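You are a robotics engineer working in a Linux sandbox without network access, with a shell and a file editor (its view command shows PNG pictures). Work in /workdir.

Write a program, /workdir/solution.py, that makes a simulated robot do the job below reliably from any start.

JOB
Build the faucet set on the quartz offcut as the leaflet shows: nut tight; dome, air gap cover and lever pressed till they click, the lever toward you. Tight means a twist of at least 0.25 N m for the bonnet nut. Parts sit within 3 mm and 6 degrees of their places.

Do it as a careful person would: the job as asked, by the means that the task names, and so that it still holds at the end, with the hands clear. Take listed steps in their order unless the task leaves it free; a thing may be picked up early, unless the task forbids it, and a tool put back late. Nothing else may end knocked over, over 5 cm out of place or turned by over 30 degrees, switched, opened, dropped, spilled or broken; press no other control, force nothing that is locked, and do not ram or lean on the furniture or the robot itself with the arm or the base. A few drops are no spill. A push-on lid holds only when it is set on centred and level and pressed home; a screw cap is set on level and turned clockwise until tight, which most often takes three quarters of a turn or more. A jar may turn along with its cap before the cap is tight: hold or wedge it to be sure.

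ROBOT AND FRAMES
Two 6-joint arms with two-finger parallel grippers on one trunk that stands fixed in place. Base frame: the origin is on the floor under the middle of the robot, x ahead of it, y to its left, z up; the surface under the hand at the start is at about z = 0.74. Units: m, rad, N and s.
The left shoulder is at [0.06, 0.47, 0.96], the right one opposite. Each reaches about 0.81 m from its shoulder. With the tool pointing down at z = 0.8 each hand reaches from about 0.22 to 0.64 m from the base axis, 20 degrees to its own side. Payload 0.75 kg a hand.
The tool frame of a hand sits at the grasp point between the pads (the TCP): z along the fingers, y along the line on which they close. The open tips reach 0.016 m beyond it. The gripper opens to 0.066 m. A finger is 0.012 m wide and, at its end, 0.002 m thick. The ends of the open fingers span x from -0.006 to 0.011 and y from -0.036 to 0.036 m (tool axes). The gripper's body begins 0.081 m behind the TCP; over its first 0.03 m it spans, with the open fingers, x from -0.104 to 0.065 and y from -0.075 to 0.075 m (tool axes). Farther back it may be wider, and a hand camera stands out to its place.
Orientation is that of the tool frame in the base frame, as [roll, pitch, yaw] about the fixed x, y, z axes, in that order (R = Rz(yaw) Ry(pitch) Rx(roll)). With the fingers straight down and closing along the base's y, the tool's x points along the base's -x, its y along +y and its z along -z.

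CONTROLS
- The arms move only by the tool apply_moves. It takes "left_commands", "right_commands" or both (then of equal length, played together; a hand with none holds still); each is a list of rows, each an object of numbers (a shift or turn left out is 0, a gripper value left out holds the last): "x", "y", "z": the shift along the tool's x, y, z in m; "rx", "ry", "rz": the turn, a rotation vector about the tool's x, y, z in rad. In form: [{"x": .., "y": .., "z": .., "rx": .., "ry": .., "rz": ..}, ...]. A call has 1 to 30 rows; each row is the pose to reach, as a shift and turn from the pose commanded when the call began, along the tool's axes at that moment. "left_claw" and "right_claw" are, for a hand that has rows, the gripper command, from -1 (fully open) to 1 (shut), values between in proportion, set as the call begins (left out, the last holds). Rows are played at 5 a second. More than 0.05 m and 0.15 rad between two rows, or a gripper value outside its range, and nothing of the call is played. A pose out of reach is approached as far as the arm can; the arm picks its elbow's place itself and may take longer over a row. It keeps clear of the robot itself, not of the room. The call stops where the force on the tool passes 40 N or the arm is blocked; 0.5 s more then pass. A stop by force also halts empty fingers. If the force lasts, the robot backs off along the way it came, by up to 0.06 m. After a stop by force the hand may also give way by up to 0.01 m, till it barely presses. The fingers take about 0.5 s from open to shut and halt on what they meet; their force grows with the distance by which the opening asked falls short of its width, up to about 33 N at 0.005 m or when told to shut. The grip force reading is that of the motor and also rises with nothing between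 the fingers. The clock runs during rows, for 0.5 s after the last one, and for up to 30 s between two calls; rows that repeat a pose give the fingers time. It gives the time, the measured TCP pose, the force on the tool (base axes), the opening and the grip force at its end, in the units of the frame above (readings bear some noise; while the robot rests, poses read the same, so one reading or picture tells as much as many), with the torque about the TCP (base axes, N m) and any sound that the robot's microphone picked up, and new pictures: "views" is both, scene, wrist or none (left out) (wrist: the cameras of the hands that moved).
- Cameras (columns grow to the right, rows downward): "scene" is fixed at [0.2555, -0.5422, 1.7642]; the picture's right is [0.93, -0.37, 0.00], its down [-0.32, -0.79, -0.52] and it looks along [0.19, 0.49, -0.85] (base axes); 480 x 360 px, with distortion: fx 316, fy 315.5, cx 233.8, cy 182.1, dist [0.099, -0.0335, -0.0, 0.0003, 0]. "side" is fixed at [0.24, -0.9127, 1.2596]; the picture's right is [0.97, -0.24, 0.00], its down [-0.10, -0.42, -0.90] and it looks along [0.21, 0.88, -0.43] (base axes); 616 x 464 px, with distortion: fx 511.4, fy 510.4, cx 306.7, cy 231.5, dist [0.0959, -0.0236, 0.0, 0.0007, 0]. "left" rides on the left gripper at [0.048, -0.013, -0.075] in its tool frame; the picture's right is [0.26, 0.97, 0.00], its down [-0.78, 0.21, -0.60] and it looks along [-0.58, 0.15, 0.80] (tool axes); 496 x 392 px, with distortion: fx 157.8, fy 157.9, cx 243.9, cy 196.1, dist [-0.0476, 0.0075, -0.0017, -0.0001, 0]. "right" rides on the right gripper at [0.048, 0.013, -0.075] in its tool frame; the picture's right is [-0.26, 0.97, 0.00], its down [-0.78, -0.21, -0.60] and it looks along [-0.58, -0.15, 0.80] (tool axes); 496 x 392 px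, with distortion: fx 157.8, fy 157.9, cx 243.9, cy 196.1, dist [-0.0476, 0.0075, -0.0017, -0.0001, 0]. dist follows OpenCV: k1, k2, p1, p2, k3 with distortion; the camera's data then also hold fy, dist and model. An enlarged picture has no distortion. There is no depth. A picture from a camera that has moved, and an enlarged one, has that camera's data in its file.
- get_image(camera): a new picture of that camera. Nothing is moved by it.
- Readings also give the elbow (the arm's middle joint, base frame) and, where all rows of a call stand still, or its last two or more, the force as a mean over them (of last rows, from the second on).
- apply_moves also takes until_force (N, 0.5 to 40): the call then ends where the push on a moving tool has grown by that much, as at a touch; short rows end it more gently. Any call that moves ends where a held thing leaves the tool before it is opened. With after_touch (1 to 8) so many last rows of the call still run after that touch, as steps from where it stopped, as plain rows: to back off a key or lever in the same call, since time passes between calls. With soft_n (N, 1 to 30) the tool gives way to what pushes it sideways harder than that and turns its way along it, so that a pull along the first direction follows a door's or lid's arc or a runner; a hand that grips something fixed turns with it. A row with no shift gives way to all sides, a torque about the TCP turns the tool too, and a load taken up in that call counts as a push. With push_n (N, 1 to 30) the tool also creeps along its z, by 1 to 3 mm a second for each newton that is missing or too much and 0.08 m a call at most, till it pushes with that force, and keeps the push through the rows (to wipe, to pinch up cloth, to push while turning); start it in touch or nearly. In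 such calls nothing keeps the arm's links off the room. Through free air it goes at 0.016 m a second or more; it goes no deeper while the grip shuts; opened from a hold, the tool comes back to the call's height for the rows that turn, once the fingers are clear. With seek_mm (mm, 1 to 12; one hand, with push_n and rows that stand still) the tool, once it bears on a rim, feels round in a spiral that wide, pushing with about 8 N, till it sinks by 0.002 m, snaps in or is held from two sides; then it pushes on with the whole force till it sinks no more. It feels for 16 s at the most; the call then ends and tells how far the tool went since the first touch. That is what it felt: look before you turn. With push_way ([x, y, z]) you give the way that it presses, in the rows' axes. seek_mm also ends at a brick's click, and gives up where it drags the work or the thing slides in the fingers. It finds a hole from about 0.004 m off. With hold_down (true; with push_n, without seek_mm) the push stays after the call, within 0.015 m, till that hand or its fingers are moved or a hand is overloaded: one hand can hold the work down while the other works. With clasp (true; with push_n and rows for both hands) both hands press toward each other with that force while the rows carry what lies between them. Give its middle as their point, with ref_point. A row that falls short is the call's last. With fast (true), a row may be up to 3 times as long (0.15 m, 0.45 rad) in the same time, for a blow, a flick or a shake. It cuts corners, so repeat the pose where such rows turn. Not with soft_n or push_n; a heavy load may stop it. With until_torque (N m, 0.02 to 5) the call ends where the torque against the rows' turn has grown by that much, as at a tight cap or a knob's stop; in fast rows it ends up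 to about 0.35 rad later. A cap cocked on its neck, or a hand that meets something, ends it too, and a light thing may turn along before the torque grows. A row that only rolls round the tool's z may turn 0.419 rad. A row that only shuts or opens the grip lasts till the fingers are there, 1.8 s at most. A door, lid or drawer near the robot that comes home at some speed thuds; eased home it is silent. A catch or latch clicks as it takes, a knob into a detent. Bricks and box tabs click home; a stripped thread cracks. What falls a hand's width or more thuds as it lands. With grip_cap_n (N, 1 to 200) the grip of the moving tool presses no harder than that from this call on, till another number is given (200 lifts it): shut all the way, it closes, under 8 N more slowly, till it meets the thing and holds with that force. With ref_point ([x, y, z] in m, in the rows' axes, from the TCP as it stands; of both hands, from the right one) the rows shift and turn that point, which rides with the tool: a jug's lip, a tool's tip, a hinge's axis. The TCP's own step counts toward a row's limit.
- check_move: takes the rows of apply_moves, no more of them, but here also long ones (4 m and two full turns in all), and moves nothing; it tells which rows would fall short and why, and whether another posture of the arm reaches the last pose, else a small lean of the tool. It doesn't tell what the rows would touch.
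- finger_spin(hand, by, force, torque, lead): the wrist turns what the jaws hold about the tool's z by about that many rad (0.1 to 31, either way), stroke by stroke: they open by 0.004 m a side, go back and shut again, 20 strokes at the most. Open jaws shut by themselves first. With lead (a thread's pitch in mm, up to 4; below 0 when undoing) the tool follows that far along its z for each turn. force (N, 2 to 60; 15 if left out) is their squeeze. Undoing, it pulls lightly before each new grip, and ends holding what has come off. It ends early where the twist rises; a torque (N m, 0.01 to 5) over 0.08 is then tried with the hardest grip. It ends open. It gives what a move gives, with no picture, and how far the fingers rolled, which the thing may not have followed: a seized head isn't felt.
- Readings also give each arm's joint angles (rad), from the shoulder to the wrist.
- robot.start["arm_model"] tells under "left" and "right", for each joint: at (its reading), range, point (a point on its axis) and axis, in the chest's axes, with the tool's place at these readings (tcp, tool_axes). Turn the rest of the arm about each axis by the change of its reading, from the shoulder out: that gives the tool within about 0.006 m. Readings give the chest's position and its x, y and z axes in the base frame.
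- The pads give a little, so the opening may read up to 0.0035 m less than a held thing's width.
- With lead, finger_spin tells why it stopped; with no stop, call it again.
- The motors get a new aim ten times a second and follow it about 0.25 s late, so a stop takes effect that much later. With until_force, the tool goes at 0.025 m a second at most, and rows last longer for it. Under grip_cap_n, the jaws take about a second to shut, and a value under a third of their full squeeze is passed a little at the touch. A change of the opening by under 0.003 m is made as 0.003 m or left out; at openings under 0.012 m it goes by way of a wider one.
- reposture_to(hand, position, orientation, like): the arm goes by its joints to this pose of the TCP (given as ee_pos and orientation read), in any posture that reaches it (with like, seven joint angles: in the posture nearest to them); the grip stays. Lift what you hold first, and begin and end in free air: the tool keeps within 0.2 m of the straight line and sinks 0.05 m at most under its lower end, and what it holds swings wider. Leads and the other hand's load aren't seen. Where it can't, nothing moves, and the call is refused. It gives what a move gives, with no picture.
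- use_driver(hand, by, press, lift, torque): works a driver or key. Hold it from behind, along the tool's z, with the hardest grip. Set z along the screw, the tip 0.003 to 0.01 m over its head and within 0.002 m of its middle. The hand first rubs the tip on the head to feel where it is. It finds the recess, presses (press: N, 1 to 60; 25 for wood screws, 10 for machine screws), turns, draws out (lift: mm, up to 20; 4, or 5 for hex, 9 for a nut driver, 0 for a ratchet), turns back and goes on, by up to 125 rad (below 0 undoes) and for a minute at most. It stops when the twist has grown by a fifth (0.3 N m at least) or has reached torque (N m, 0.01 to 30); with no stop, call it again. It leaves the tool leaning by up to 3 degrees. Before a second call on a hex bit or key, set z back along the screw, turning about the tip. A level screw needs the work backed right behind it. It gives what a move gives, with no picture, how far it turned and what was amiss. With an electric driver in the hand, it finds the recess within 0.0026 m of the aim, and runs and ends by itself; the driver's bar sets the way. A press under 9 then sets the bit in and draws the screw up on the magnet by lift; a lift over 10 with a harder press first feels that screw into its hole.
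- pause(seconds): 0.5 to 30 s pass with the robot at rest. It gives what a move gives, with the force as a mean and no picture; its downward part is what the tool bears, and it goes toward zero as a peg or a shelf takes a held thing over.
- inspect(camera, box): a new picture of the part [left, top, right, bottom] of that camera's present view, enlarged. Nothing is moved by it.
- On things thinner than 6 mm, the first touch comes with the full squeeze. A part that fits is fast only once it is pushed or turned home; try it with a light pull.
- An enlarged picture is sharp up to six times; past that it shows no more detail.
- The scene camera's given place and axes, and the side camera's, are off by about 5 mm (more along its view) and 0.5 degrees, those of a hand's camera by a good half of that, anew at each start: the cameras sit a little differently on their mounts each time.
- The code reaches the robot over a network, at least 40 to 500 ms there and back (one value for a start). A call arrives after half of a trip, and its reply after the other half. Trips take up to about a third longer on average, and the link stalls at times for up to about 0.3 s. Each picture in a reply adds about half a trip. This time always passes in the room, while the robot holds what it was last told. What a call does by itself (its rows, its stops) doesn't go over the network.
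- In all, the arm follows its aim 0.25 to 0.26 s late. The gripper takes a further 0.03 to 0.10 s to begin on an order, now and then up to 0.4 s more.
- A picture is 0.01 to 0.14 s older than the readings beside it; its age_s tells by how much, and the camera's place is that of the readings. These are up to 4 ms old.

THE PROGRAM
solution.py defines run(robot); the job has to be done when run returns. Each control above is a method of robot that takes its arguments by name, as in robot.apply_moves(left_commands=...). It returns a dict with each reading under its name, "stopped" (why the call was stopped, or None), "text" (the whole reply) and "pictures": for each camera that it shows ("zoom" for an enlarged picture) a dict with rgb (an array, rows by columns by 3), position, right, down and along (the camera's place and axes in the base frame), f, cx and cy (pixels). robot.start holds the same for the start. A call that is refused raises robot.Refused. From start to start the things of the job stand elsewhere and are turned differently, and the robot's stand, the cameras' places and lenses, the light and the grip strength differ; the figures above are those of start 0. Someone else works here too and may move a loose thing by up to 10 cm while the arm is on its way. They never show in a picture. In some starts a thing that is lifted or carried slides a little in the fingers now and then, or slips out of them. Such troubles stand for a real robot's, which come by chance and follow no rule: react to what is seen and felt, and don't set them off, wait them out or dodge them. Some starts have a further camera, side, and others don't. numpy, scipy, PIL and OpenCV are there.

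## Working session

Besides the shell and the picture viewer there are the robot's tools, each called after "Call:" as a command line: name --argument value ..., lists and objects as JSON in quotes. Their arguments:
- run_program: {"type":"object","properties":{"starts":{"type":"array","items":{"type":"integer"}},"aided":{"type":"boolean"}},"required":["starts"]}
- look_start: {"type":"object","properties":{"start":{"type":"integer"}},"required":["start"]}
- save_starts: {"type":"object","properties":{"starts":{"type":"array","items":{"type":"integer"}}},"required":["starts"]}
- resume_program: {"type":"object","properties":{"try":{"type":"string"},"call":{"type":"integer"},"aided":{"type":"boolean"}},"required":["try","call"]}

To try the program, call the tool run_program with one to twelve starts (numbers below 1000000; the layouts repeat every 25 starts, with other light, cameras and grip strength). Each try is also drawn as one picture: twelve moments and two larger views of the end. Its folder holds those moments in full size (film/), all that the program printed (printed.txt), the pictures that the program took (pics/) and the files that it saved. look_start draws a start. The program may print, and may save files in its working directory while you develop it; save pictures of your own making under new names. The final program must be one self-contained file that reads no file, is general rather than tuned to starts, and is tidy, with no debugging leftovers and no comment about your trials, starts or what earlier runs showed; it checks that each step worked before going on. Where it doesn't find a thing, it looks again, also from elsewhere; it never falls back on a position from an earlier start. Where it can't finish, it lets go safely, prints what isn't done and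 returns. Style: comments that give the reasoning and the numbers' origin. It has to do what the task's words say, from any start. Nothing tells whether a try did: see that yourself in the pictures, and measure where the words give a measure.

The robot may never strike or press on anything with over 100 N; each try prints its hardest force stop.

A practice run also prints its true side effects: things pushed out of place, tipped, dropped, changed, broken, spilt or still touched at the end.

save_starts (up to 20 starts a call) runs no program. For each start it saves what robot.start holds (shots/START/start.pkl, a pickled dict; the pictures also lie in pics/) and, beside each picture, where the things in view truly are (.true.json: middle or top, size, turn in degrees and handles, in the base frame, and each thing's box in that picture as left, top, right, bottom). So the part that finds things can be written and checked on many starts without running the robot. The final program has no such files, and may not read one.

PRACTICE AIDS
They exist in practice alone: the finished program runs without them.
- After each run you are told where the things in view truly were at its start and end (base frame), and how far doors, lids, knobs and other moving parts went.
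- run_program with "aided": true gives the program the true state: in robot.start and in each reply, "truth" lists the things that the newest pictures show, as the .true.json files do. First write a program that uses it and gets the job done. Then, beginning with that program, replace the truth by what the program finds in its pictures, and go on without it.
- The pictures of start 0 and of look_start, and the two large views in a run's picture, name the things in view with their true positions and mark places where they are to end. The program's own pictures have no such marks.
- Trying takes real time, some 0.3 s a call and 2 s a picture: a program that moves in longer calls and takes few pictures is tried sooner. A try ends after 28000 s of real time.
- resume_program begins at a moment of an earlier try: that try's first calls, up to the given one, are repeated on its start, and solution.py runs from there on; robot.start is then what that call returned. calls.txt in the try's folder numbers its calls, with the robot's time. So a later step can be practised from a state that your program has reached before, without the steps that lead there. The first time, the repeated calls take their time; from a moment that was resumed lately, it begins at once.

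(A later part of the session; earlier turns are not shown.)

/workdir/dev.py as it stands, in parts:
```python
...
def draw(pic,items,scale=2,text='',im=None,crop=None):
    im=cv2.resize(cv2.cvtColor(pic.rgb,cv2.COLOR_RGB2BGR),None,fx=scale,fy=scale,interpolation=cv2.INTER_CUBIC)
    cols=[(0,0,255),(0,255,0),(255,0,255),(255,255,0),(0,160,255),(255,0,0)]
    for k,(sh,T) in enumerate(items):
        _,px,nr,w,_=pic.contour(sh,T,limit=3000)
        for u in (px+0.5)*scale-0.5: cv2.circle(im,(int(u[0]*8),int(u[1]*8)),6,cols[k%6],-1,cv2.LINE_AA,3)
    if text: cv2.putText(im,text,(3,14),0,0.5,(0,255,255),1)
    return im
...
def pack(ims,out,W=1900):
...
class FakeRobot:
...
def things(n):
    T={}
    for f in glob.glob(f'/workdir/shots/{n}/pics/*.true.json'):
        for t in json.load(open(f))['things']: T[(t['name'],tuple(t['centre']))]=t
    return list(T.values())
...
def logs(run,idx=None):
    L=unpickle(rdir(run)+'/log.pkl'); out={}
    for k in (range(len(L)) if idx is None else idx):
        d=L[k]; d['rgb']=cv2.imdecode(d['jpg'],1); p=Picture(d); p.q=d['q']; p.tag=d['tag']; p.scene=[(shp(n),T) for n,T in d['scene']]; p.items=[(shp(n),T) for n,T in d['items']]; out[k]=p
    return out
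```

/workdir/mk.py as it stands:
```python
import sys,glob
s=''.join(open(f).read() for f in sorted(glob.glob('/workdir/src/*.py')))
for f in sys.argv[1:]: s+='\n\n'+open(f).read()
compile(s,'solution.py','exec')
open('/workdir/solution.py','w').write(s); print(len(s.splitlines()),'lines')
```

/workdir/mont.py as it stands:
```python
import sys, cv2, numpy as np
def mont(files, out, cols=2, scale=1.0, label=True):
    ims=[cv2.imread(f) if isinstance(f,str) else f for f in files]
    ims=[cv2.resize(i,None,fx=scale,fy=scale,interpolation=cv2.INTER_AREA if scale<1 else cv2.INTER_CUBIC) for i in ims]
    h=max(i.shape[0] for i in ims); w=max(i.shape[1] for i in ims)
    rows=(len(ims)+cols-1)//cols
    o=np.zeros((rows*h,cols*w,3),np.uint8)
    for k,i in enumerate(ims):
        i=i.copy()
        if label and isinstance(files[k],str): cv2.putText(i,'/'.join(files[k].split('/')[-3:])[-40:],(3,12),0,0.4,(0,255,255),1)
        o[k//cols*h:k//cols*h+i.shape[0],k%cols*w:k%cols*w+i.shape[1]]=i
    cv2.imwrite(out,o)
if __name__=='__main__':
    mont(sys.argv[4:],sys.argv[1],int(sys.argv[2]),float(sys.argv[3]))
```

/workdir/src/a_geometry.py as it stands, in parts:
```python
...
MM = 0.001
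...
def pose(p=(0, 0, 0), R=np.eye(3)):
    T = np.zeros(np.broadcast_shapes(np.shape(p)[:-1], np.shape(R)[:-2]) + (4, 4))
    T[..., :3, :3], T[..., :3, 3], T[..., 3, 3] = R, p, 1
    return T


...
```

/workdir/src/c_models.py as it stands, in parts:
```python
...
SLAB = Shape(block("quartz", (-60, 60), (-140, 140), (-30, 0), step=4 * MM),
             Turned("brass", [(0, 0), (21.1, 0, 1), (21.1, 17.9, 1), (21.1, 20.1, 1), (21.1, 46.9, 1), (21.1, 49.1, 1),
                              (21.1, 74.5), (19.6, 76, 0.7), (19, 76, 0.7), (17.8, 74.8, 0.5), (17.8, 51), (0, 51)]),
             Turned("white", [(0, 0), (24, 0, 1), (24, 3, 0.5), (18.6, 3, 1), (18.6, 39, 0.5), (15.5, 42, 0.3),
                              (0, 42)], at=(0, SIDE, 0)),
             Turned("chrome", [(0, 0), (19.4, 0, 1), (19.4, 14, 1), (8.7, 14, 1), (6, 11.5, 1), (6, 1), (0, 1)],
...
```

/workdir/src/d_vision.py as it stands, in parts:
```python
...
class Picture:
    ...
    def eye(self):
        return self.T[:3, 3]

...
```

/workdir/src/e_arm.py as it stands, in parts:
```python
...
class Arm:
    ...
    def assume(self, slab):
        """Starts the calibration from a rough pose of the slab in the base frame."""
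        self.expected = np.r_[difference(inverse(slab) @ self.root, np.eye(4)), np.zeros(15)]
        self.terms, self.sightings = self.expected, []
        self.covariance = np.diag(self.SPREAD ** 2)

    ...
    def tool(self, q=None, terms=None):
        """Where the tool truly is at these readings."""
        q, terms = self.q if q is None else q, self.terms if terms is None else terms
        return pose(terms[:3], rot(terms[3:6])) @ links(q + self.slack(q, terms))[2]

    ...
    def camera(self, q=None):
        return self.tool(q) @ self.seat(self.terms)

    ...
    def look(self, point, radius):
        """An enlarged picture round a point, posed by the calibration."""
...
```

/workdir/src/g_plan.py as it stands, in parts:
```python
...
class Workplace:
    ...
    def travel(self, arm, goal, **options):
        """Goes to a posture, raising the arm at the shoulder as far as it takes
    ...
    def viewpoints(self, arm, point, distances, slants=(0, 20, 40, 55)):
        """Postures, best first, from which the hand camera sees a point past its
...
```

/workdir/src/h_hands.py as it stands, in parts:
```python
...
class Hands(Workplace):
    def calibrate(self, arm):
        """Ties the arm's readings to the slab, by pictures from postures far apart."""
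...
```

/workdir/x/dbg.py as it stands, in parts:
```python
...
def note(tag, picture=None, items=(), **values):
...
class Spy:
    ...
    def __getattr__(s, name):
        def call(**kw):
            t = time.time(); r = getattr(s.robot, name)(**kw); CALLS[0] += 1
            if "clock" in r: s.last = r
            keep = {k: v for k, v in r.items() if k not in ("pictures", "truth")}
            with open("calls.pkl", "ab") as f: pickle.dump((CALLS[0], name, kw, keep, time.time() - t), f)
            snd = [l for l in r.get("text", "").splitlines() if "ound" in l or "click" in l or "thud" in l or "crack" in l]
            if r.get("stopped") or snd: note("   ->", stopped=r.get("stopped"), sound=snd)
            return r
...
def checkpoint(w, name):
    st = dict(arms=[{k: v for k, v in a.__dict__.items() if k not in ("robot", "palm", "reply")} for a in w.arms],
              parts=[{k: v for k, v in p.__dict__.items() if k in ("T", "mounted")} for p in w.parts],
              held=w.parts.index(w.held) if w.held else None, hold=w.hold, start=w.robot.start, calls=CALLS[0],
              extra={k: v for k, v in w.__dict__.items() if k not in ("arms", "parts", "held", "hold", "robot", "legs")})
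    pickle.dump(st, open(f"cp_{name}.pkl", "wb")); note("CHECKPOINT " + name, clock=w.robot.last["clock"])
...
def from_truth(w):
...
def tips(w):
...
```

```bash
cd /workdir; sed -i 's/if r.get("stopped") or snd: note("   ->", stopped=r.get("stopped"), sound=snd)/if r.get("stopped") or r.get("heard"): note("   ->", stopped=r.get("stopped"), heard=r.get("heard"))/; /snd = \[l for l/d' x/dbg.py
cat > x/e7.py <<'E'
def survey_data(w):
    guess = np.array([0.55, 0, 0.8075]); S = w.S
    for a in w.arms: a.assume(pose(guess))
    tips(w)
    keep = [p.T for p in w.parts]
    for p in w.parts: p.T = None
    for a in w.arms[::-1]:
        side = 1 if a.side == "left" else -1
        for a2 in w.arms:
            if not a2.sightings:
                t = a2.tips; a2.assume(pose(guess))
        w.travel(a, next(w.viewpoints(a, np.zeros(3), (0.45,))), rest=1)
        pic = a.look(np.zeros(3), 0.26); note("acquire " + a.side, pic, [(SLAB, pose(S - guess))])
        a.assume(pose(S)); w.calibrate(a)
        for x, y in (-140, 130), (-140, 380), (90, 380), (90, 170):
            point = np.array([x, side * y, -45]) * MM
            first = next(w.viewpoints(a, point, (0.42,), (0, 20)), None)
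            second = next(w.viewpoints(a, point, (0.38,), (40,)), None)
            for k, q in enumerate((first, second)):
                if q is None: note("no view", point=point * 1000, k=k); continue
                w.travel(a, q, rest=1); pic = a.look(point, 0.15)
                note(f"survey {a.side} {x} {y} {k}", pic, [(SLAB, np.eye(4))])
    a = w.arms[1]
    for p, T in zip(w.parts, keep): p.T = T
    for k in 9, 4, 8:
        p = w.parts[k]
        if k != 9 and p.T[2, 2] > 0.7: continue
        for slant in 0, 40:
            q = next(w.viewpoints(a, p.middle, (0.22, 0.26), (slant,)), None)
            if q is None: continue
            w.travel(a, q, rest=1); note(f"close {p.name} {slant}", a.look(p.middle, 0.07), [(p.shape, p.T)])
    checkpoint(w, "survey")
E
cat > x/r7.py <<'E'
def run(robot):
    w = Hands(Spy(robot)); from_truth(w); survey_data(w)
E
python mk.py x/dbg.py x/e7.py x/r7.py
cat > t2.py <<'E'
from dev import *
for n in (0,1,6,9):
    w=Workplace(FakeRobot(n)); th=things(n); S=np.array([t for t in th if t['name']=='quartz offcut'][0]['centre'])-[0,0,.0095]
    for a in w.arms:
        side = 1 if a.side == "left" else -1
        a.assume(pose([0.55,0,0.8075])); q=next(w.viewpoints(a,np.zeros(3),(0.45,))); print(n,a.side,'acq',q,a.tool(q)[:3,3])
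        a.assume(pose(S))
        for x, y in (-140, 130), (-140, 380), (90, 380), (90, 170):
            point = np.array([x, side * y, -45]) * MM
            for q in next(w.viewpoints(a, point, (0.42,), (0, 20)), None),next(w.viewpoints(a, point, (0.38,), (40,)), None):
                print('   ',x,y,q,None if q is None else a.camera(q)[:3,3])
E
timeout 200 python t2.py
```

```text
1318 lines
0 left acq [-0.726  0.005  1.488 -0.025  1.051  0.044] [-0.139  0.153  0.31 ]
    -140 130 [-0.79  -0.012  1.484 -0.01   1.42   0.039] [-0.237  0.236  0.35 ]
    -140 130 [-0.763 -0.474  2.28  -0.056  0.739  0.096] [-0.305  0.31   0.246]
    -140 380 [-0.248 -0.47   1.922 -0.016  1.441  0.064] [-0.277  0.424  0.35 ]
    -140 380 [ 0.615 -0.556  2.336 -0.613  1.331  1.591] [-0.304  0.561  0.246]
    90 380 [-0.155  0.296  1.072 -0.008  1.525  0.031] [-0.051  0.407  0.35 ]
    90 380 [-0.139 -0.188  2.034 -0.042  0.698  0.071] [-0.15   0.425  0.246]
    90 170 None None
    90 170 [-0.478  0.046  1.769 -0.032  0.729  0.055] [-0.122  0.29   0.246]
0 right acq [ 0.727  0.002  1.493  0.024  1.049 -0.043] [-0.14  -0.153  0.31 ]
    -140 130 [ 0.744 -0.088  1.571  0.01   1.409 -0.041] [-0.242 -0.231  0.35 ]
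    -140 130 [ 0.712 -0.558  2.338  0.059  0.766 -0.103] [-0.313 -0.303  0.246]
    -140 380 [ 0.192  0.132  1.262 -0.004  1.847 -0.035] [-0.14  -0.38   0.375]
    -140 380 [-0.741 -0.575  2.349  0.612  1.359 -1.621] [-0.319 -0.546  0.246]
    90 380 [ 0.103  0.272  1.107  0.008  1.514 -0.031] [-0.052 -0.399  0.35 ]
    90 380 [ 0.087 -0.206  2.053  0.041  0.697 -0.071] [-0.152 -0.413  0.246]
    90 170 [0.446 0.522 0.719 0.007 1.652 0.773] [-0.04  -0.203  0.353]
    90 170 [ 0.436 -0.002  1.829  0.033  0.717 -0.057] [-0.127 -0.282  0.246]
1 left acq [-0.726  0.002  1.494 -0.025  1.048  0.044] [-0.14   0.153  0.31 ]
    -140 130 [-0.85   0.345  1.007 -0.008  1.54  -0.769] [-0.247  0.212  0.353]
    -140 130 [-0.838 -0.11   1.955 -0.038  0.7    0.065] [-0.295  0.318  0.246]
    -140 380 [-0.454 -0.193  1.685 -0.011  1.401  0.046] [-0.266  0.449  0.35 ]
    -140 380 [-0.41  -0.683  2.411 -0.069  0.819  0.122] [-0.354  0.497  0.246]
    90 380 None None
    90 380 [-0.289  0.046  1.771 -0.032  0.727  0.055] [-0.141  0.458  0.246]
    90 170 None None
    90 170 [-0.571  0.359  1.332 -0.022  0.852  0.04 ] [-0.111  0.308  0.246]
1 right acq [ 0.728  0.003  1.492  0.024  1.049 -0.042] [-0.14  -0.153  0.31 ]
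    -140 130 [ 0.498 -0.16   1.649  0.011  1.403 -0.043] [-0.263 -0.204  0.35 ]
    -140 130 [ 0.459 -0.643  2.388  0.063  0.801 -0.111] [-0.349 -0.256  0.246]
    -140 380 [-0.12  -0.36   1.837  0.013  1.416 -0.053] [-0.283 -0.37   0.35 ]
    -140 380 [ 0.695 -0.571  2.346 -0.608  1.242  1.45 ] [-0.343 -0.244  0.246]
    90 380 [-0.071  0.423  0.884  0.007  1.586  0.771] [-0.04  -0.345  0.353]
    90 380 [-0.081 -0.059  1.896  0.035  0.707 -0.059] [-0.154 -0.37   0.246]
    90 170 None None
    90 170 [ 0.26   0.027  1.794  0.031  0.723 -0.054] [-0.143 -0.241  0.246]
6 left acq [-0.726 -0.     1.497 -0.025  1.047  0.044] [-0.14   0.154  0.31 ]
    -140 130 [-0.71  -0.136  1.625 -0.011  1.404  0.044] [-0.245  0.228  0.35 ]
    -140 130 [-0.673 -0.613  2.373 -0.064  0.786  0.111] [-0.318  0.297  0.246]
    -140 380 [-0.132  0.116  1.285  0.004  1.841  0.036] [-0.14   0.38   0.375]
    -140 380 [ 0.822 -0.583  2.355 -0.611  1.373  1.637] [-0.328  0.536  0.246]
    90 380 [-0.067  0.26   1.126 -0.008  1.507  0.031] [-0.053  0.394  0.35 ]
    90 380 [-0.05  -0.215  2.064 -0.043  0.696  0.073] [-0.153  0.404  0.246]
    90 170 [-0.416  0.466  0.814 -0.007  1.612 -0.772] [-0.041  0.199  0.353]
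    90 170 [-0.405 -0.031  1.866 -0.035  0.71   0.06 ] [-0.13   0.275  0.246]
6 right acq [ 0.729  0.004  1.49   0.023  1.05  -0.041] [-0.14  -0.152  0.31 ]
    -140 130 [ 0.822  0.038  1.424  0.009  1.431 -0.035] [-0.234 -0.238  0.35 ]
    -140 130 [ 0.799 -0.422  2.242  0.049  0.725 -0.084] [-0.3   -0.315  0.246]
    -140 380 [ 0.31  -0.45   1.907  0.014  1.435 -0.058] [-0.274 -0.432  0.35 ]
    -140 380 [ 1.246 -0.643  2.387 -0.608  1.333  1.53 ] [-0.381 -0.342  0.246]
    90 380 [ 0.193  0.31   1.049  0.007  1.533 -0.028] [-0.05  -0.412  0.35 ]
    90 380 [ 0.178 -0.176  2.023  0.038  0.698 -0.065] [-0.148 -0.434  0.246]
    90 170 None None
    90 170 [ 0.509  0.077  1.731  0.029  0.737 -0.049] [-0.119 -0.296  0.246]
9 left acq [-0.731  0.001  1.495 -0.022  1.048  0.039] [-0.141  0.152  0.31 ]
    -140 130 [-0.922  0.266  1.116 -0.007  1.51   0.028] [-0.223  0.247  0.35 ]
    -140 130 [-0.908 -0.21   2.059 -0.037  0.696  0.064] [-0.282  0.329  0.246]
    -140 380 [-0.516 -0.335  1.817 -0.012  1.412  0.048] [-0.261  0.457  0.35 ]
    -140 380 [ 0.208 -0.458  2.271 -0.616  1.216  1.481] [-0.254  0.596  0.246]
    90 380 [-0.326  0.358  0.986 -0.007  1.548 -0.773] [-0.043  0.397  0.353]
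    90 380 [-0.316 -0.105  1.949 -0.033  0.7    0.057] [-0.139  0.465  0.246]
    90 170 None None
    90 170 [-0.613  0.219  1.54  -0.023  0.785  0.04 ] [-0.106  0.316  0.246]
9 right acq [ 0.73   0.     1.495  0.022  1.049 -0.04 ] [-0.141 -0.153  0.31 ]
    -140 130 [ 0.559 -0.3    1.784  0.012  1.408 -0.047] [-0.258 -0.212  0.35 ]
    -140 130 [ 0.503 -0.818  2.472  0.074  0.893 -0.131] [-0.341 -0.269  0.246]
    -140 380 [-0.109  0.103  1.3   -0.003  1.838 -0.033] [-0.14  -0.38   0.375]
    -140 380 [-1.082 -0.596  2.362  0.609  1.387 -1.647] [-0.36  -0.486  0.246]
    90 380 [-0.074  0.252  1.136  0.007  1.505 -0.028] [-0.053 -0.374  0.35 ]
    90 380 [-0.089 -0.223  2.07   0.039  0.697 -0.066] [-0.154 -0.369  0.246]
    90 170 [ 0.295  0.378  0.946  0.007  1.569 -0.026] [-0.046 -0.215  0.35 ]
    90 170 [ 0.282 -0.127  1.972  0.035  0.699 -0.059] [-0.142 -0.247  0.246]
```

```bash
cd /workdir; sed -i 's/next(w.viewpoints(a, point, (0.42,), (0, 20)), None)/next(w.viewpoints(a, point, (0.42,), (0, 20)), None)\n            if first is None: first = next(w.viewpoints(a, point, (0.34,), (0, 20)), None)/' x/e7.py; python mk.py x/dbg.py x/e7.py x/r7.py
```

```text
1319 lines
```

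Call:
run_program --starts '[100,101,103,104,106,108,109,110,112,113,116,119]' --aided true

```text
start 100: the program ran to its end; ended at 140 s after 71 calls; force stops 0; side effects: none; picture: runs/014_start100/film.png
truly, at the start (base frame, m): base ring middle [0.45, 0.2, 0.764], turned -90.0 degrees; bearing ring middle [0.45, 0.285, 0.762], turned -90.0 degrees; swivel spout middle [0.651, 0.36, 0.773], turned 129.0 degrees; bearing ring middle [0.45, 0.37, 0.762], turned -90.0 degrees; faucet cartridge middle [0.378, -0.137, 0.788], turned -14.0 degrees; soap pump middle [0.575, -0.282, 0.762], turned -133.0 degrees; bonnet nut middle [0.39, -0.292, 0.764], turned -85.0 degrees; dome cover middle [0.378, -0.388, 0.759], turned 113.0 degrees; faucet lever middle [0.605, -0.23, 0.775], turned -90.0 degrees; air gap cover middle [0.687, -0.33, 0.778], turned -166.0 degrees; quartz offcut middle [0.525, -0.015, 0.817], turned -90.0 degrees; faucet kit board middle [0.535, -0.015, 0.769], turned -90.0 degrees
truly, at the end (base frame, m): base ring middle [0.45, 0.2, 0.764], turned -90.0 degrees; bearing ring middle [0.45, 0.285, 0.762], turned -90.0 degrees; swivel spout middle [0.651, 0.36, 0.773], turned 129.0 degrees; bearing ring middle [0.45, 0.37, 0.762], turned -90.0 degrees; faucet cartridge middle [0.378, -0.137, 0.788], turned -14.0 degrees; soap pump middle [0.575, -0.282, 0.762], turned -133.0 degrees; bonnet nut middle [0.39, -0.292, 0.764], turned -85.0 degrees; dome cover middle [0.378, -0.388, 0.759], turned 113.0 degrees; faucet lever middle [0.605, -0.23, 0.775], turned -90.0 degrees; air gap cover middle [0.687, -0.33, 0.778], turned -166.0 degrees; quartz offcut middle [0.525, -0.015, 0.817], turned -90.0 degrees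; faucet kit board middle [0.535, -0.015, 0.769], turned -90.0 degrees; purple t-shirt middle [0.487, -0.608, 0.784], its own corners (two of the hem, then the upper outer ends) [[0.495, -0.702, 0.743], [0.469, -0.598, 0.742], [0.616, -0.689, 0.752], [0.428, -0.677, 0.741]], the middle of its top edge [0.519, -0.498, 0.745], 12% lying open; polishing cloth middle [0.499, 0.525, 0.766], its own corners [[0.557, 0.601, 0.744], [0.515, 0.505, 0.742], [0.404, 0.599, 0.744], [0.6, 0.477, 0.751]], 21% lying open; faucet leaflet middle [0.805, -0.04, 0.873], turned -90.0 degrees

start 101: the program ran to its end; ended at 153 s after 68 calls; force stops 0; side effects: none; picture: runs/014_start101/film.png
truly, at the start (base frame, m): base ring middle [0.5, 0.1, 0.764], turned -90.0 degrees; bearing ring middle [0.5, 0.185, 0.762], turned -90.0 degrees; swivel spout middle [0.647, 0.219, 0.778], turned 154.0 degrees; bearing ring middle [0.5, 0.27, 0.762], turned -90.0 degrees; faucet cartridge middle [0.439, -0.181, 0.788], turned 9.0 degrees; soap pump middle [0.618, -0.388, 0.762], turned 37.0 degrees; bonnet nut middle [0.45, -0.379, 0.764], turned -164.0 degrees; dome cover middle [0.419, -0.462, 0.757], turned -103.0 degrees; faucet lever middle [0.63, -0.317, 0.77], turned 76.0 degrees; air gap cover middle [0.698, -0.498, 0.778], turned 113.0 degrees; quartz offcut middle [0.575, -0.115, 0.817], turned -90.0 degrees; faucet kit board middle [0.585, -0.115, 0.769], turned -90.0 degrees
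truly, at the end (base frame, m): base ring middle [0.5, 0.1, 0.764], turned -90.0 degrees; bearing ring middle [0.5, 0.185, 0.762], turned -90.0 degrees; swivel spout middle [0.647, 0.219, 0.778], turned 154.0 degrees; bearing ring middle [0.5, 0.27, 0.762], turned -90.0 degrees; faucet cartridge middle [0.439, -0.181, 0.788], turned 9.0 degrees; soap pump middle [0.618, -0.388, 0.762], turned 37.0 degrees; bonnet nut middle [0.45, -0.379, 0.764], turned -164.0 degrees; dome cover middle [0.419, -0.462, 0.757], turned -103.0 degrees; faucet lever middle [0.63, -0.317, 0.77], turned 76.0 degrees; air gap cover middle [0.698, -0.498, 0.778], turned 113.0 degrees; quartz offcut middle [0.575, -0.115, 0.817], turned -90.0 degrees; faucet kit board middle [0.585, -0.115, 0.769], turned -90.0 degrees; purple t-shirt middle [0.537, -0.708, 0.784], its own corners (two of the hem, then the upper outer ends) [[0.545, -0.802, 0.743], [0.519, -0.698, 0.742], [0.666, -0.789, 0.752], [0.478, -0.777, 0.741]], the middle of its top edge [0.569, -0.598, 0.745], 12% lying open; faucet leaflet middle [0.858, -0.13, 0.873], turned -89.0 degrees; polishing cloth middle [0.549, 0.425, 0.766], its own corners [[0.607, 0.501, 0.744], [0.565, 0.405, 0.742], [0.454, 0.499, 0.744], [0.65, 0.377, 0.751]], 21% lying open

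start 103: the program ran to its end; ended at 144 s after 73 calls; force stops 0; side effects: none; picture: runs/014_start103/film.png
truly, at the start (base frame, m): base ring middle [0.45, 0.2, 0.764], turned -90.0 degrees; bearing ring middle [0.45, 0.285, 0.762], turned -90.0 degrees; swivel spout middle [0.684, 0.267, 0.771], turned -114.0 degrees; bearing ring middle [0.45, 0.37, 0.762], turned -90.0 degrees; faucet cartridge middle [0.411, -0.157, 0.788], turned -70.0 degrees; soap pump middle [0.651, -0.448, 0.758], turned 80.0 degrees; bonnet nut middle [0.364, -0.259, 0.761], turned 76.0 degrees; dome cover middle [0.413, -0.366, 0.759], turned -157.0 degrees; faucet lever middle [0.638, -0.238, 0.772], turned 40.0 degrees; air gap cover middle [0.544, -0.425, 0.778], turned 95.0 degrees; quartz offcut middle [0.525, -0.015, 0.817], turned -90.0 degrees; faucet kit board middle [0.535, -0.015, 0.769], turned -90.0 degrees
truly, at the end (base frame, m): base ring middle [0.45, 0.2, 0.764], turned -90.0 degrees; bearing ring middle [0.45, 0.285, 0.762], turned -90.0 degrees; swivel spout middle [0.684, 0.267, 0.771], turned -114.0 degrees; bearing ring middle [0.45, 0.37, 0.762], turned -90.0 degrees; faucet cartridge middle [0.411, -0.157, 0.788], turned -70.0 degrees; soap pump middle [0.651, -0.448, 0.758], turned 80.0 degrees; bonnet nut middle [0.364, -0.259, 0.761], turned 76.0 degrees; dome cover middle [0.413, -0.366, 0.759], turned -157.0 degrees; faucet lever middle [0.638, -0.238, 0.772], turned 40.0 degrees; air gap cover middle [0.544, -0.425, 0.778], turned 95.0 degrees; purple t-shirt middle [0.487, -0.608, 0.784], its own corners (two of the hem, then the upper outer ends) [[0.495, -0.702, 0.743], [0.469, -0.598, 0.742], [0.616, -0.689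, 0.752], [0.428, -0.677, 0.741]], the middle of its top edge [0.519, -0.498, 0.745], 12% lying open; polishing cloth middle [0.499, 0.525, 0.766], its own corners [[0.557, 0.601, 0.744], [0.515, 0.505, 0.742], [0.404, 0.599, 0.744], [0.6, 0.477, 0.751]], 21% lying open; quartz offcut middle [0.525, -0.015, 0.817], turned -90.0 degrees; faucet leaflet middle [0.805, -0.04, 0.873], turned -90.0 degrees

start 104: the program ran to its end; ended at 145 s after 71 calls; force stops 0; side effects: none; picture: runs/014_start104/film.png
truly, at the start (base frame, m): base ring middle [0.45, 0.2, 0.764], turned -90.0 degrees; bearing ring middle [0.45, 0.285, 0.762], turned -90.0 degrees; swivel spout middle [0.595, 0.283, 0.795], turned 180.0 degrees; bearing ring middle [0.45, 0.37, 0.762], turned -90.0 degrees; faucet cartridge middle [0.295, -0.268, 0.756], turned -84.0 degrees; soap pump middle [0.666, -0.304, 0.757], turned 128.0 degrees; bonnet nut middle [0.42, -0.141, 0.764], turned 98.0 degrees; dome cover middle [0.469, -0.428, 0.759], turned -52.0 degrees; faucet lever middle [0.605, -0.23, 0.775], turned -90.0 degrees; air gap cover middle [0.64, -0.369, 0.778], turned 12.0 degrees; purple t-shirt middle [0.487, -0.608, 0.784], its own corners (two of the hem, then the upper outer ends) [[0.495, -0.702, 0.743], [0.469, -0.598, 0.742], [0.616, -0.689, 0.752], [0.428, -0.677, 0.741]], the middle of its top edge [0.519, -0.498, 0.745], 12% lying open; quartz offcut middle [0.525, -0.015, 0.817], turned -90.0 degrees
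truly, at the end (base frame, m): base ring middle [0.45, 0.2, 0.764], turned -90.0 degrees; bearing ring middle [0.45, 0.285, 0.762], turned -90.0 degrees; swivel spout middle [0.595, 0.283, 0.795], turned 180.0 degrees; bearing ring middle [0.45, 0.37, 0.762], turned -90.0 degrees; faucet cartridge middle [0.295, -0.268, 0.756], turned -84.0 degrees; soap pump middle [0.666, -0.304, 0.757], turned 128.0 degrees; bonnet nut middle [0.42, -0.141, 0.764], turned 98.0 degrees; dome cover middle [0.469, -0.428, 0.759], turned -52.0 degrees; faucet lever middle [0.605, -0.23, 0.775], turned -90.0 degrees; air gap cover middle [0.64, -0.369, 0.778], turned 12.0 degrees; purple t-shirt middle [0.487, -0.608, 0.784], its own corners (two of the hem, then the upper outer ends) [[0.495, -0.702, 0.743], [0.469, -0.598, 0.742], [0.616, -0.689, 0.752], [0.428, -0.677, 0.741]], the middle of its top edge [0.519, -0.498, 0.745], 12% lying open; quartz offcut middle [0.525, -0.015, 0.817], turned -90.0 degrees; faucet leaflet middle [0.805, -0.04, 0.873], turned -90.0 degrees; faucet kit board middle [0.535, -0.015, 0.769], turned -90.0 degrees; polishing cloth middle [0.499, 0.525, 0.766], its own corners [[0.557, 0.601, 0.744], [0.515, 0.505, 0.742], [0.404, 0.599, 0.744], [0.6, 0.477, 0.751]], 21% lying open

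start 106: the program ran to its end; ended at 171 s after 74 calls; force stops 0; side effects: none; picture: runs/014_start106/film.png
truly, at the start (base frame, m): base ring middle [0.45, 0.25, 0.764], turned -90.0 degrees; bearing ring middle [0.45, 0.335, 0.762], turned -90.0 degrees; swivel spout middle [0.595, 0.333, 0.795], turned 180.0 degrees; bearing ring middle [0.45, 0.42, 0.762], turned -90.0 degrees; faucet cartridge middle [0.277, -0.177, 0.759], turned 102.0 degrees; soap pump middle [0.649, -0.378, 0.761], turned 156.0 degrees; bonnet nut middle [0.416, -0.108, 0.764], turned 61.0 degrees; dome cover middle [0.477, -0.327, 0.759], turned 87.0 degrees; faucet lever middle [0.605, -0.179, 0.77], turned 93.0 degrees; air gap cover middle [0.561, -0.355, 0.778], turned 8.0 degrees; quartz offcut middle [0.525, 0.035, 0.817], turned -90.0 degrees; faucet kit board middle [0.535, 0.035, 0.769], turned -90.0 degrees
truly, at the end (base frame, m): base ring middle [0.45, 0.25, 0.764], turned -90.0 degrees; bearing ring middle [0.45, 0.335, 0.762], turned -90.0 degrees; swivel spout middle [0.595, 0.333, 0.795], turned 180.0 degrees; bearing ring middle [0.45, 0.42, 0.762], turned -90.0 degrees; faucet cartridge middle [0.277, -0.177, 0.759], turned 102.0 degrees; soap pump middle [0.649, -0.378, 0.761], turned 156.0 degrees; bonnet nut middle [0.416, -0.108, 0.764], turned 61.0 degrees; dome cover middle [0.477, -0.327, 0.759], turned 87.0 degrees; faucet lever middle [0.605, -0.179, 0.77], turned 93.0 degrees; air gap cover middle [0.561, -0.355, 0.778], turned 8.0 degrees; purple t-shirt middle [0.487, -0.558, 0.784], its own corners (two of the hem, then the upper outer ends) [[0.495, -0.652, 0.743], [0.469, -0.548, 0.742], [0.616, -0.639, 0.752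], [0.428, -0.627, 0.741]], the middle of its top edge [0.519, -0.448, 0.745], 12% lying open; polishing cloth middle [0.499, 0.575, 0.766], its own corners [[0.557, 0.651, 0.744], [0.515, 0.555, 0.742], [0.404, 0.649, 0.744], [0.6, 0.527, 0.751]], 21% lying open; quartz offcut middle [0.525, 0.035, 0.817], turned -90.0 degrees; faucet leaflet middle [0.805, 0.01, 0.873], turned -90.0 degrees; faucet kit board middle [0.535, 0.035, 0.769], turned -90.0 degrees

start 108: the program ran to its end; ended at 145 s after 73 calls; force stops 0; side effects: none; picture: runs/014_start108/film.png
truly, at the start (base frame, m): base ring middle [0.45, 0.2, 0.764], turned -90.0 degrees; bearing ring middle [0.45, 0.285, 0.762], turned -90.0 degrees; swivel spout middle [0.637, 0.329, 0.773], turned 71.0 degrees; bearing ring middle [0.45, 0.37, 0.762], turned -90.0 degrees; faucet cartridge middle [0.315, -0.245, 0.758], turned 90.0 degrees; soap pump middle [0.589, -0.432, 0.771], turned 71.0 degrees; bonnet nut middle [0.361, -0.119, 0.76], turned -88.0 degrees; dome cover middle [0.41, -0.441, 0.759], turned 70.0 degrees; faucet lever middle [0.605, -0.23, 0.775], turned -90.0 degrees; air gap cover middle [0.654, -0.433, 0.778], turned 127.0 degrees; quartz offcut middle [0.525, -0.015, 0.817], turned -90.0 degrees; faucet kit board middle [0.535, -0.015, 0.769], turned -90.0 degrees
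truly, at the end (base frame, m): base ring middle [0.45, 0.2, 0.764], turned -90.0 degrees; bearing ring middle [0.45, 0.285, 0.762], turned -90.0 degrees; swivel spout middle [0.637, 0.329, 0.773], turned 71.0 degrees; bearing ring middle [0.45, 0.37, 0.762], turned -90.0 degrees; faucet cartridge middle [0.315, -0.245, 0.758], turned 90.0 degrees; soap pump middle [0.589, -0.432, 0.771], turned 71.0 degrees; bonnet nut middle [0.361, -0.119, 0.76], turned -88.0 degrees; dome cover middle [0.41, -0.441, 0.759], turned 70.0 degrees; faucet lever middle [0.605, -0.23, 0.775], turned -90.0 degrees; air gap cover middle [0.654, -0.433, 0.778], turned 127.0 degrees; purple t-shirt middle [0.487, -0.608, 0.784], its own corners (two of the hem, then the upper outer ends) [[0.495, -0.702, 0.743], [0.469, -0.598, 0.742], [0.616, -0.689, 0.752], [0.428, -0.677, 0.741]], the middle of its top edge [0.519, -0.498, 0.745], 12% lying open; polishing cloth middle [0.499, 0.525, 0.766], its own corners [[0.557, 0.601, 0.744], [0.515, 0.505, 0.742], [0.404, 0.599, 0.744], [0.6, 0.477, 0.751]], 21% lying open; faucet leaflet middle [0.808, -0.125, 0.873], turned -90.0 degrees; quartz offcut middle [0.525, -0.015, 0.817], turned -90.0 degrees; faucet kit board middle [0.535, -0.015, 0.769], turned -90.0 degrees

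start 109: the program ran to its end; ended at 125 s after 70 calls; force stops 0; side effects: none; picture: runs/014_start109/film.png
truly, at the start (base frame, m): base ring middle [0.45, 0.1, 0.764], turned -90.0 degrees; bearing ring middle [0.45, 0.185, 0.762], turned -90.0 degrees; swivel spout middle [0.629, 0.246, 0.773], turned 76.0 degrees; bearing ring middle [0.45, 0.27, 0.762], turned -90.0 degrees; faucet cartridge middle [0.402, -0.284, 0.788], turned 134.0 degrees; soap pump middle [0.541, -0.428, 0.762], turned 92.0 degrees; bonnet nut middle [0.357, -0.362, 0.759], turned 8.0 degrees; dome cover middle [0.383, -0.487, 0.759], turned -115.0 degrees; faucet lever middle [0.605, -0.33, 0.775], turned -90.0 degrees; air gap cover middle [0.685, -0.413, 0.778], turned 22.0 degrees; quartz offcut middle [0.525, -0.115, 0.817], turned -90.0 degrees; faucet kit board middle [0.535, -0.115, 0.769], turned -90.0 degrees
truly, at the end (base frame, m): base ring middle [0.45, 0.1, 0.764], turned -90.0 degrees; bearing ring middle [0.45, 0.185, 0.762], turned -90.0 degrees; swivel spout middle [0.629, 0.246, 0.773], turned 76.0 degrees; bearing ring middle [0.45, 0.27, 0.762], turned -90.0 degrees; faucet cartridge middle [0.402, -0.284, 0.788], turned 134.0 degrees; soap pump middle [0.541, -0.428, 0.762], turned 92.0 degrees; bonnet nut middle [0.357, -0.362, 0.759], turned 8.0 degrees; dome cover middle [0.383, -0.487, 0.759], turned -115.0 degrees; faucet lever middle [0.605, -0.33, 0.775], turned -90.0 degrees; air gap cover middle [0.685, -0.413, 0.778], turned 22.0 degrees; purple t-shirt middle [0.487, -0.708, 0.784], its own corners (two of the hem, then the upper outer ends) [[0.495, -0.802, 0.743], [0.469, -0.698, 0.742], [0.616, -0.789, 0.752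], [0.428, -0.777, 0.741]], the middle of its top edge [0.519, -0.598, 0.745], 12% lying open; quartz offcut middle [0.525, -0.115, 0.817], turned -90.0 degrees; faucet kit board middle [0.535, -0.115, 0.769], turned -90.0 degrees; polishing cloth middle [0.499, 0.425, 0.766], its own corners [[0.557, 0.501, 0.744], [0.515, 0.405, 0.742], [0.404, 0.499, 0.744], [0.6, 0.377, 0.751]], 21% lying open; faucet leaflet middle [0.805, -0.14, 0.873], turned -90.0 degrees

start 110: the program ran to its end; ended at 136 s after 73 calls; force stops 0; side effects: none; picture: runs/014_start110/film.png
truly, at the start (base frame, m): base ring middle [0.45, 0.2, 0.764], turned -90.0 degrees; bearing ring middle [0.45, 0.285, 0.762], turned -90.0 degrees; swivel spout middle [0.652, 0.267, 0.778], turned -3.0 degrees; bearing ring middle [0.45, 0.37, 0.762], turned -90.0 degrees; faucet cartridge middle [0.399, -0.128, 0.788], turned -146.0 degrees; soap pump middle [0.507, -0.32, 0.762], turned -138.0 degrees; bonnet nut middle [0.368, -0.279, 0.762], turned -86.0 degrees; dome cover middle [0.398, -0.446, 0.759], turned 50.0 degrees; faucet lever middle [0.605, -0.23, 0.775], turned -90.0 degrees; air gap cover middle [0.602, -0.492, 0.763], turned 179.0 degrees; quartz offcut middle [0.525, -0.015, 0.817], turned -90.0 degrees; faucet kit board middle [0.535, -0.015, 0.769], turned -90.0 degrees
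truly, at the end (base frame, m): base ring middle [0.45, 0.2, 0.764], turned -90.0 degrees; bearing ring middle [0.45, 0.285, 0.762], turned -90.0 degrees; swivel spout middle [0.652, 0.267, 0.778], turned -3.0 degrees; bearing ring middle [0.45, 0.37, 0.762], turned -90.0 degrees; faucet cartridge middle [0.399, -0.128, 0.788], turned -146.0 degrees; soap pump middle [0.507, -0.32, 0.762], turned -138.0 degrees; bonnet nut middle [0.368, -0.279, 0.762], turned -86.0 degrees; dome cover middle [0.398, -0.446, 0.759], turned 50.0 degrees; faucet lever middle [0.605, -0.23, 0.775], turned -90.0 degrees; air gap cover middle [0.602, -0.492, 0.763], turned 179.0 degrees; purple t-shirt middle [0.487, -0.608, 0.784], its own corners (two of the hem, then the upper outer ends) [[0.495, -0.702, 0.743], [0.469, -0.598, 0.742], [0.616, -0.689, 0.752], [0.428, -0.677, 0.741]], the middle of its top edge [0.519, -0.498, 0.745], 12% lying open; quartz offcut middle [0.525, -0.015, 0.817], turned -90.0 degrees; faucet kit board middle [0.535, -0.015, 0.769], turned -90.0 degrees; polishing cloth middle [0.499, 0.525, 0.766], its own corners [[0.557, 0.601, 0.744], [0.515, 0.505, 0.742], [0.404, 0.599, 0.744], [0.6, 0.477, 0.751]], 21% lying open

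start 112: the program ran to its end; ended at 135 s after 70 calls; force stops 0; side effects: none; picture: runs/014_start112/film.png
truly, at the start (base frame, m): base ring middle [0.45, 0.25, 0.764], turned -90.0 degrees; bearing ring middle [0.45, 0.335, 0.762], turned -90.0 degrees; swivel spout middle [0.635, 0.331, 0.778], turned -173.0 degrees; bearing ring middle [0.45, 0.42, 0.762], turned -90.0 degrees; faucet cartridge middle [0.309, -0.024, 0.759], turned 93.0 degrees; soap pump middle [0.676, -0.276, 0.762], turned -17.0 degrees; bonnet nut middle [0.363, -0.252, 0.761], turned 98.0 degrees; dome cover middle [0.475, -0.408, 0.758], turned 153.0 degrees; faucet lever middle [0.605, -0.18, 0.775], turned -90.0 degrees; air gap cover middle [0.609, -0.383, 0.778], turned -78.0 degrees; quartz offcut middle [0.525, 0.035, 0.817], turned -90.0 degrees; faucet kit board middle [0.535, 0.035, 0.769], turned -90.0 degrees
truly, at the end (base frame, m): base ring middle [0.45, 0.25, 0.764], turned -90.0 degrees; bearing ring middle [0.45, 0.335, 0.762], turned -90.0 degrees; swivel spout middle [0.635, 0.331, 0.778], turned -173.0 degrees; bearing ring middle [0.45, 0.42, 0.762], turned -90.0 degrees; faucet cartridge middle [0.309, -0.024, 0.759], turned 93.0 degrees; soap pump middle [0.676, -0.276, 0.762], turned -17.0 degrees; bonnet nut middle [0.363, -0.252, 0.761], turned 98.0 degrees; dome cover middle [0.475, -0.408, 0.758], turned 153.0 degrees; faucet lever middle [0.605, -0.18, 0.775], turned -90.0 degrees; air gap cover middle [0.609, -0.383, 0.778], turned -78.0 degrees; purple t-shirt middle [0.487, -0.558, 0.784], its own corners (two of the hem, then the upper outer ends) [[0.495, -0.652, 0.743], [0.469, -0.548, 0.742], [0.616, -0.639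, 0.752], [0.428, -0.627, 0.741]], the middle of its top edge [0.519, -0.448, 0.745], 12% lying open; faucet leaflet middle [0.805, 0.01, 0.873], turned -90.0 degrees; quartz offcut middle [0.525, 0.035, 0.817], turned -90.0 degrees; polishing cloth middle [0.499, 0.575, 0.766], its own corners [[0.557, 0.651, 0.744], [0.515, 0.555, 0.742], [0.404, 0.649, 0.744], [0.6, 0.527, 0.751]], 21% lying open; faucet kit board middle [0.535, 0.035, 0.769], turned -90.0 degrees

start 113: the program ran to its end; ended at 146 s after 73 calls; force stops 0; side effects: none; picture: runs/014_start113/film.png
truly, at the start (base frame, m): base ring middle [0.45, 0.2, 0.764], turned -90.0 degrees; bearing ring middle [0.45, 0.285, 0.762], turned -90.0 degrees; swivel spout middle [0.688, 0.231, 0.784], turned -79.0 degrees; bearing ring middle [0.45, 0.37, 0.762], turned -90.0 degrees; faucet cartridge middle [0.389, -0.07, 0.788], turned -13.0 degrees; soap pump middle [0.585, -0.447, 0.755], turned -109.0 degrees; bonnet nut middle [0.384, -0.16, 0.764], turned -159.0 degrees; dome cover middle [0.436, -0.362, 0.759], turned -173.0 degrees; faucet lever middle [0.568, -0.267, 0.77], turned 5.0 degrees; air gap cover middle [0.737, -0.292, 0.762], turned 90.0 degrees; quartz offcut middle [0.525, -0.015, 0.817], turned -90.0 degrees; faucet kit board middle [0.535, -0.015, 0.769], turned -90.0 degrees
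truly, at the end (base frame, m): base ring middle [0.45, 0.2, 0.764], turned -90.0 degrees; bearing ring middle [0.45, 0.285, 0.762], turned -90.0 degrees; swivel spout middle [0.688, 0.231, 0.784], turned -79.0 degrees; bearing ring middle [0.45, 0.37, 0.762], turned -90.0 degrees; faucet cartridge middle [0.389, -0.07, 0.788], turned -13.0 degrees; soap pump middle [0.585, -0.447, 0.755], turned -109.0 degrees; bonnet nut middle [0.384, -0.16, 0.764], turned -159.0 degrees; dome cover middle [0.436, -0.362, 0.759], turned -173.0 degrees; faucet lever middle [0.568, -0.267, 0.77], turned 5.0 degrees; air gap cover middle [0.737, -0.292, 0.762], turned 90.0 degrees; purple t-shirt middle [0.487, -0.608, 0.784], its own corners (two of the hem, then the upper outer ends) [[0.495, -0.702, 0.743], [0.469, -0.598, 0.742], [0.616, -0.689, 0.752], [0.428, -0.677, 0.741]], the middle of its top edge [0.519, -0.498, 0.745], 12% lying open; polishing cloth middle [0.499, 0.525, 0.766], its own corners [[0.557, 0.601, 0.744], [0.515, 0.505, 0.742], [0.404, 0.599, 0.744], [0.6, 0.477, 0.751]], 21% lying open; quartz offcut middle [0.525, -0.015, 0.817], turned -90.0 degrees; faucet kit board middle [0.535, -0.015, 0.769], turned -90.0 degrees

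start 116: the program ran to its end; ended at 131 s after 70 calls; force stops 0; side effects: none; picture: runs/014_start116/film.png
truly, at the start (base frame, m): base ring middle [0.45, 0.1, 0.764], turned -90.0 degrees; bearing ring middle [0.45, 0.185, 0.762], turned -90.0 degrees; swivel spout middle [0.65, 0.157, 0.778], turned 170.0 degrees; bearing ring middle [0.45, 0.27, 0.762], turned -90.0 degrees; faucet cartridge middle [0.381, -0.189, 0.788], turned 110.0 degrees; soap pump middle [0.626, -0.363, 0.764], turned -124.0 degrees; bonnet nut middle [0.482, -0.386, 0.764], turned -169.0 degrees; dome cover middle [0.404, -0.541, 0.759], turned -176.0 degrees; faucet lever middle [0.651, -0.256, 0.77], turned 10.0 degrees; air gap cover middle [0.622, -0.592, 0.763], turned -170.0 degrees; quartz offcut middle [0.525, -0.115, 0.817], turned -90.0 degrees; faucet kit board middle [0.535, -0.115, 0.769], turned -90.0 degrees
truly, at the end (base frame, m): base ring middle [0.45, 0.1, 0.764], turned -90.0 degrees; bearing ring middle [0.45, 0.185, 0.762], turned -90.0 degrees; swivel spout middle [0.65, 0.157, 0.778], turned 170.0 degrees; bearing ring middle [0.45, 0.27, 0.762], turned -90.0 degrees; faucet cartridge middle [0.381, -0.189, 0.788], turned 110.0 degrees; soap pump middle [0.626, -0.363, 0.764], turned -124.0 degrees; bonnet nut middle [0.482, -0.386, 0.764], turned -169.0 degrees; dome cover middle [0.404, -0.541, 0.759], turned -176.0 degrees; faucet lever middle [0.651, -0.256, 0.77], turned 10.0 degrees; air gap cover middle [0.622, -0.592, 0.763], turned -170.0 degrees; quartz offcut middle [0.525, -0.115, 0.817], turned -90.0 degrees; faucet kit board middle [0.535, -0.115, 0.769], turned -90.0 degrees; faucet leaflet middle [0.805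, -0.14, 0.873], turned -90.0 degrees; polishing cloth middle [0.499, 0.425, 0.766], its own corners [[0.557, 0.501, 0.744], [0.515, 0.405, 0.742], [0.404, 0.499, 0.744], [0.6, 0.377, 0.751]], 21% lying open; purple t-shirt middle [0.487, -0.708, 0.784], its own corners (two of the hem, then the upper outer ends) [[0.495, -0.802, 0.743], [0.469, -0.698, 0.742], [0.616, -0.789, 0.752], [0.428, -0.777, 0.741]], the middle of its top edge [0.519, -0.598, 0.745], 12% lying open

start 119: the program ran to its end; ended at 137 s after 73 calls; force stops 0; side effects: none; picture: runs/014_start119/film.png
truly, at the start (base frame, m): base ring middle [0.45, 0.2, 0.764], turned -90.0 degrees; bearing ring middle [0.45, 0.285, 0.762], turned -90.0 degrees; swivel spout middle [0.557, 0.349, 0.773], turned 166.0 degrees; bearing ring middle [0.45, 0.37, 0.762], turned -90.0 degrees; faucet cartridge middle [0.387, -0.026, 0.788], turned 100.0 degrees; soap pump middle [0.59, -0.327, 0.762], turned -49.0 degrees; bonnet nut middle [0.392, -0.132, 0.764], turned 150.0 degrees; dome cover middle [0.361, -0.358, 0.755], turned -80.0 degrees; faucet lever middle [0.56, -0.217, 0.77], turned 99.0 degrees; air gap cover middle [0.542, -0.383, 0.778], turned 94.0 degrees; quartz offcut middle [0.525, -0.015, 0.817], turned -90.0 degrees; faucet kit board middle [0.535, -0.015, 0.769], turned -90.0 degrees
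truly, at the end (base frame, m): base ring middle [0.45, 0.2, 0.764], turned -90.0 degrees; bearing ring middle [0.45, 0.285, 0.762], turned -90.0 degrees; swivel spout middle [0.557, 0.349, 0.773], turned 166.0 degrees; bearing ring middle [0.45, 0.37, 0.762], turned -90.0 degrees; faucet cartridge middle [0.387, -0.026, 0.788], turned 100.0 degrees; soap pump middle [0.59, -0.327, 0.762], turned -49.0 degrees; bonnet nut middle [0.392, -0.132, 0.764], turned 150.0 degrees; dome cover middle [0.361, -0.358, 0.755], turned -80.0 degrees; faucet lever middle [0.56, -0.217, 0.77], turned 99.0 degrees; air gap cover middle [0.542, -0.383, 0.778], turned 94.0 degrees; purple t-shirt middle [0.487, -0.608, 0.784], its own corners (two of the hem, then the upper outer ends) [[0.495, -0.702, 0.743], [0.469, -0.598, 0.742], [0.616, -0.689, 0.752], [0.428, -0.677, 0.741]], the middle of its top edge [0.519, -0.498, 0.745], 12% lying open; quartz offcut middle [0.525, -0.015, 0.817], turned -90.0 degrees; faucet kit board middle [0.535, -0.015, 0.769], turned -90.0 degrees; polishing cloth middle [0.499, 0.525, 0.766], its own corners [[0.557, 0.601, 0.744], [0.515, 0.505, 0.742], [0.404, 0.599, 0.744], [0.6, 0.477, 0.751]], 21% lying open; faucet leaflet middle [0.805, -0.04, 0.873], turned -90.0 degrees
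```

```bash
cd /workdir; ls runs | tail -12; cat runs/*_start100/notes.txt
```

```text
014_start100
014_start101
014_start103
014_start104
014_start106
014_start108
014_start109
014_start110
014_start112
014_start113
014_start116
014_start119
[2] #0 tips support=(0.75 150) off=[-0.8  1.8  2.4  0.6  4.2  0.5]
[4] #1 tips support=(0.71 150) off=[-1.1 -0.3  2.1  5.3  2.2 -6.9]
[7] #2 acquire right
[9] #3 calibrate support=0.46 off=[  3.8  -0.6  -3.6 -32.8 -28.5  10.3]
[11] #4 calibrate support=0.49 off=[ -1.8  -2.4  -5.5 -20.1  16.9   3.7]
[14] #5 calibrate support=0.50 off=[-1.1  1.1  0.2 -0.6  3.1 -0.8]
[17] #6 calibrate support=0.49 off=[-0.   0.4  0.5 -0.7  4.   2.9]
[19] #7 calibrate support=0.46 off=[ 0.8 -0.1  0.8 -4.2 -7.1 -3. ]
[21] #8 calibrate support=0.44 off=[ 0.6  0.4  0.6 -0.7 -3.4 -1.6]
[23] #9 survey right -140 130 0
[25] #10 survey right -140 130 1
[27] #11 survey right -140 380 0
[29] #12 survey right -140 380 1
[31] #13 survey right 90 380 0
[33] #14 survey right 90 380 1
[35] #15 survey right 90 170 0
[37] #16 survey right 90 170 1
[40] #17 acquire left
[42] #18 calibrate support=0.44 off=[ -0.3  18.3 -14.   66.   37.  -39.9]
[44] #19 calibrate support=0.45 off=[ -5.2   3.6 -11.5  29.4  38.4  -8.3]
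[46] #20 calibrate support=0.46 off=[ 0.1  1.2 -0.5 -2.  -2.8  1.1]
[48] #21 calibrate support=0.50 off=[ -0.5   0.6   0.6  -0.9 -10.3  -1.4]
[50] #22 calibrate support=0.45 off=[ 0.9  2.3 -0.8  4.6 -1.9  5.5]
[52] #23 calibrate support=0.46 off=[-0.5 -0.3 -0.3  0.9  3.  -0.9]
[54] #24 survey left -140 130 0
[56] #25 survey left -140 130 1
[58] #26 survey left -140 380 0
[60] #27 survey left -140 380 1
[62] #28 survey left 90 380 0
[64] #29 survey left 90 380 1
[64] no view point=[ 90. 170. -45.] k=0
[66] #30 survey left 90 170 1
[69] #31 close soap pump 0
[71] #32 close soap pump 40
[71] CHECKPOINT survey clock=139.90
```

```bash
cd /workdir; cat > t2.py <<'E'
from dev import *
run=sys.argv[1]; L=logs(run); ims=[]
for k,p in L.items():
    if any(s in p.tag for s in sys.argv[2].split(',')): ims.append(draw(p,[],float(sys.argv[3]),p.tag+f' f={p.f:.0f}'))
pack(ims,'v/a.png',2020)
E
timeout 100 python t2.py 014_start113 survey,acquire,close 0.8
```

```text
(no output)
```

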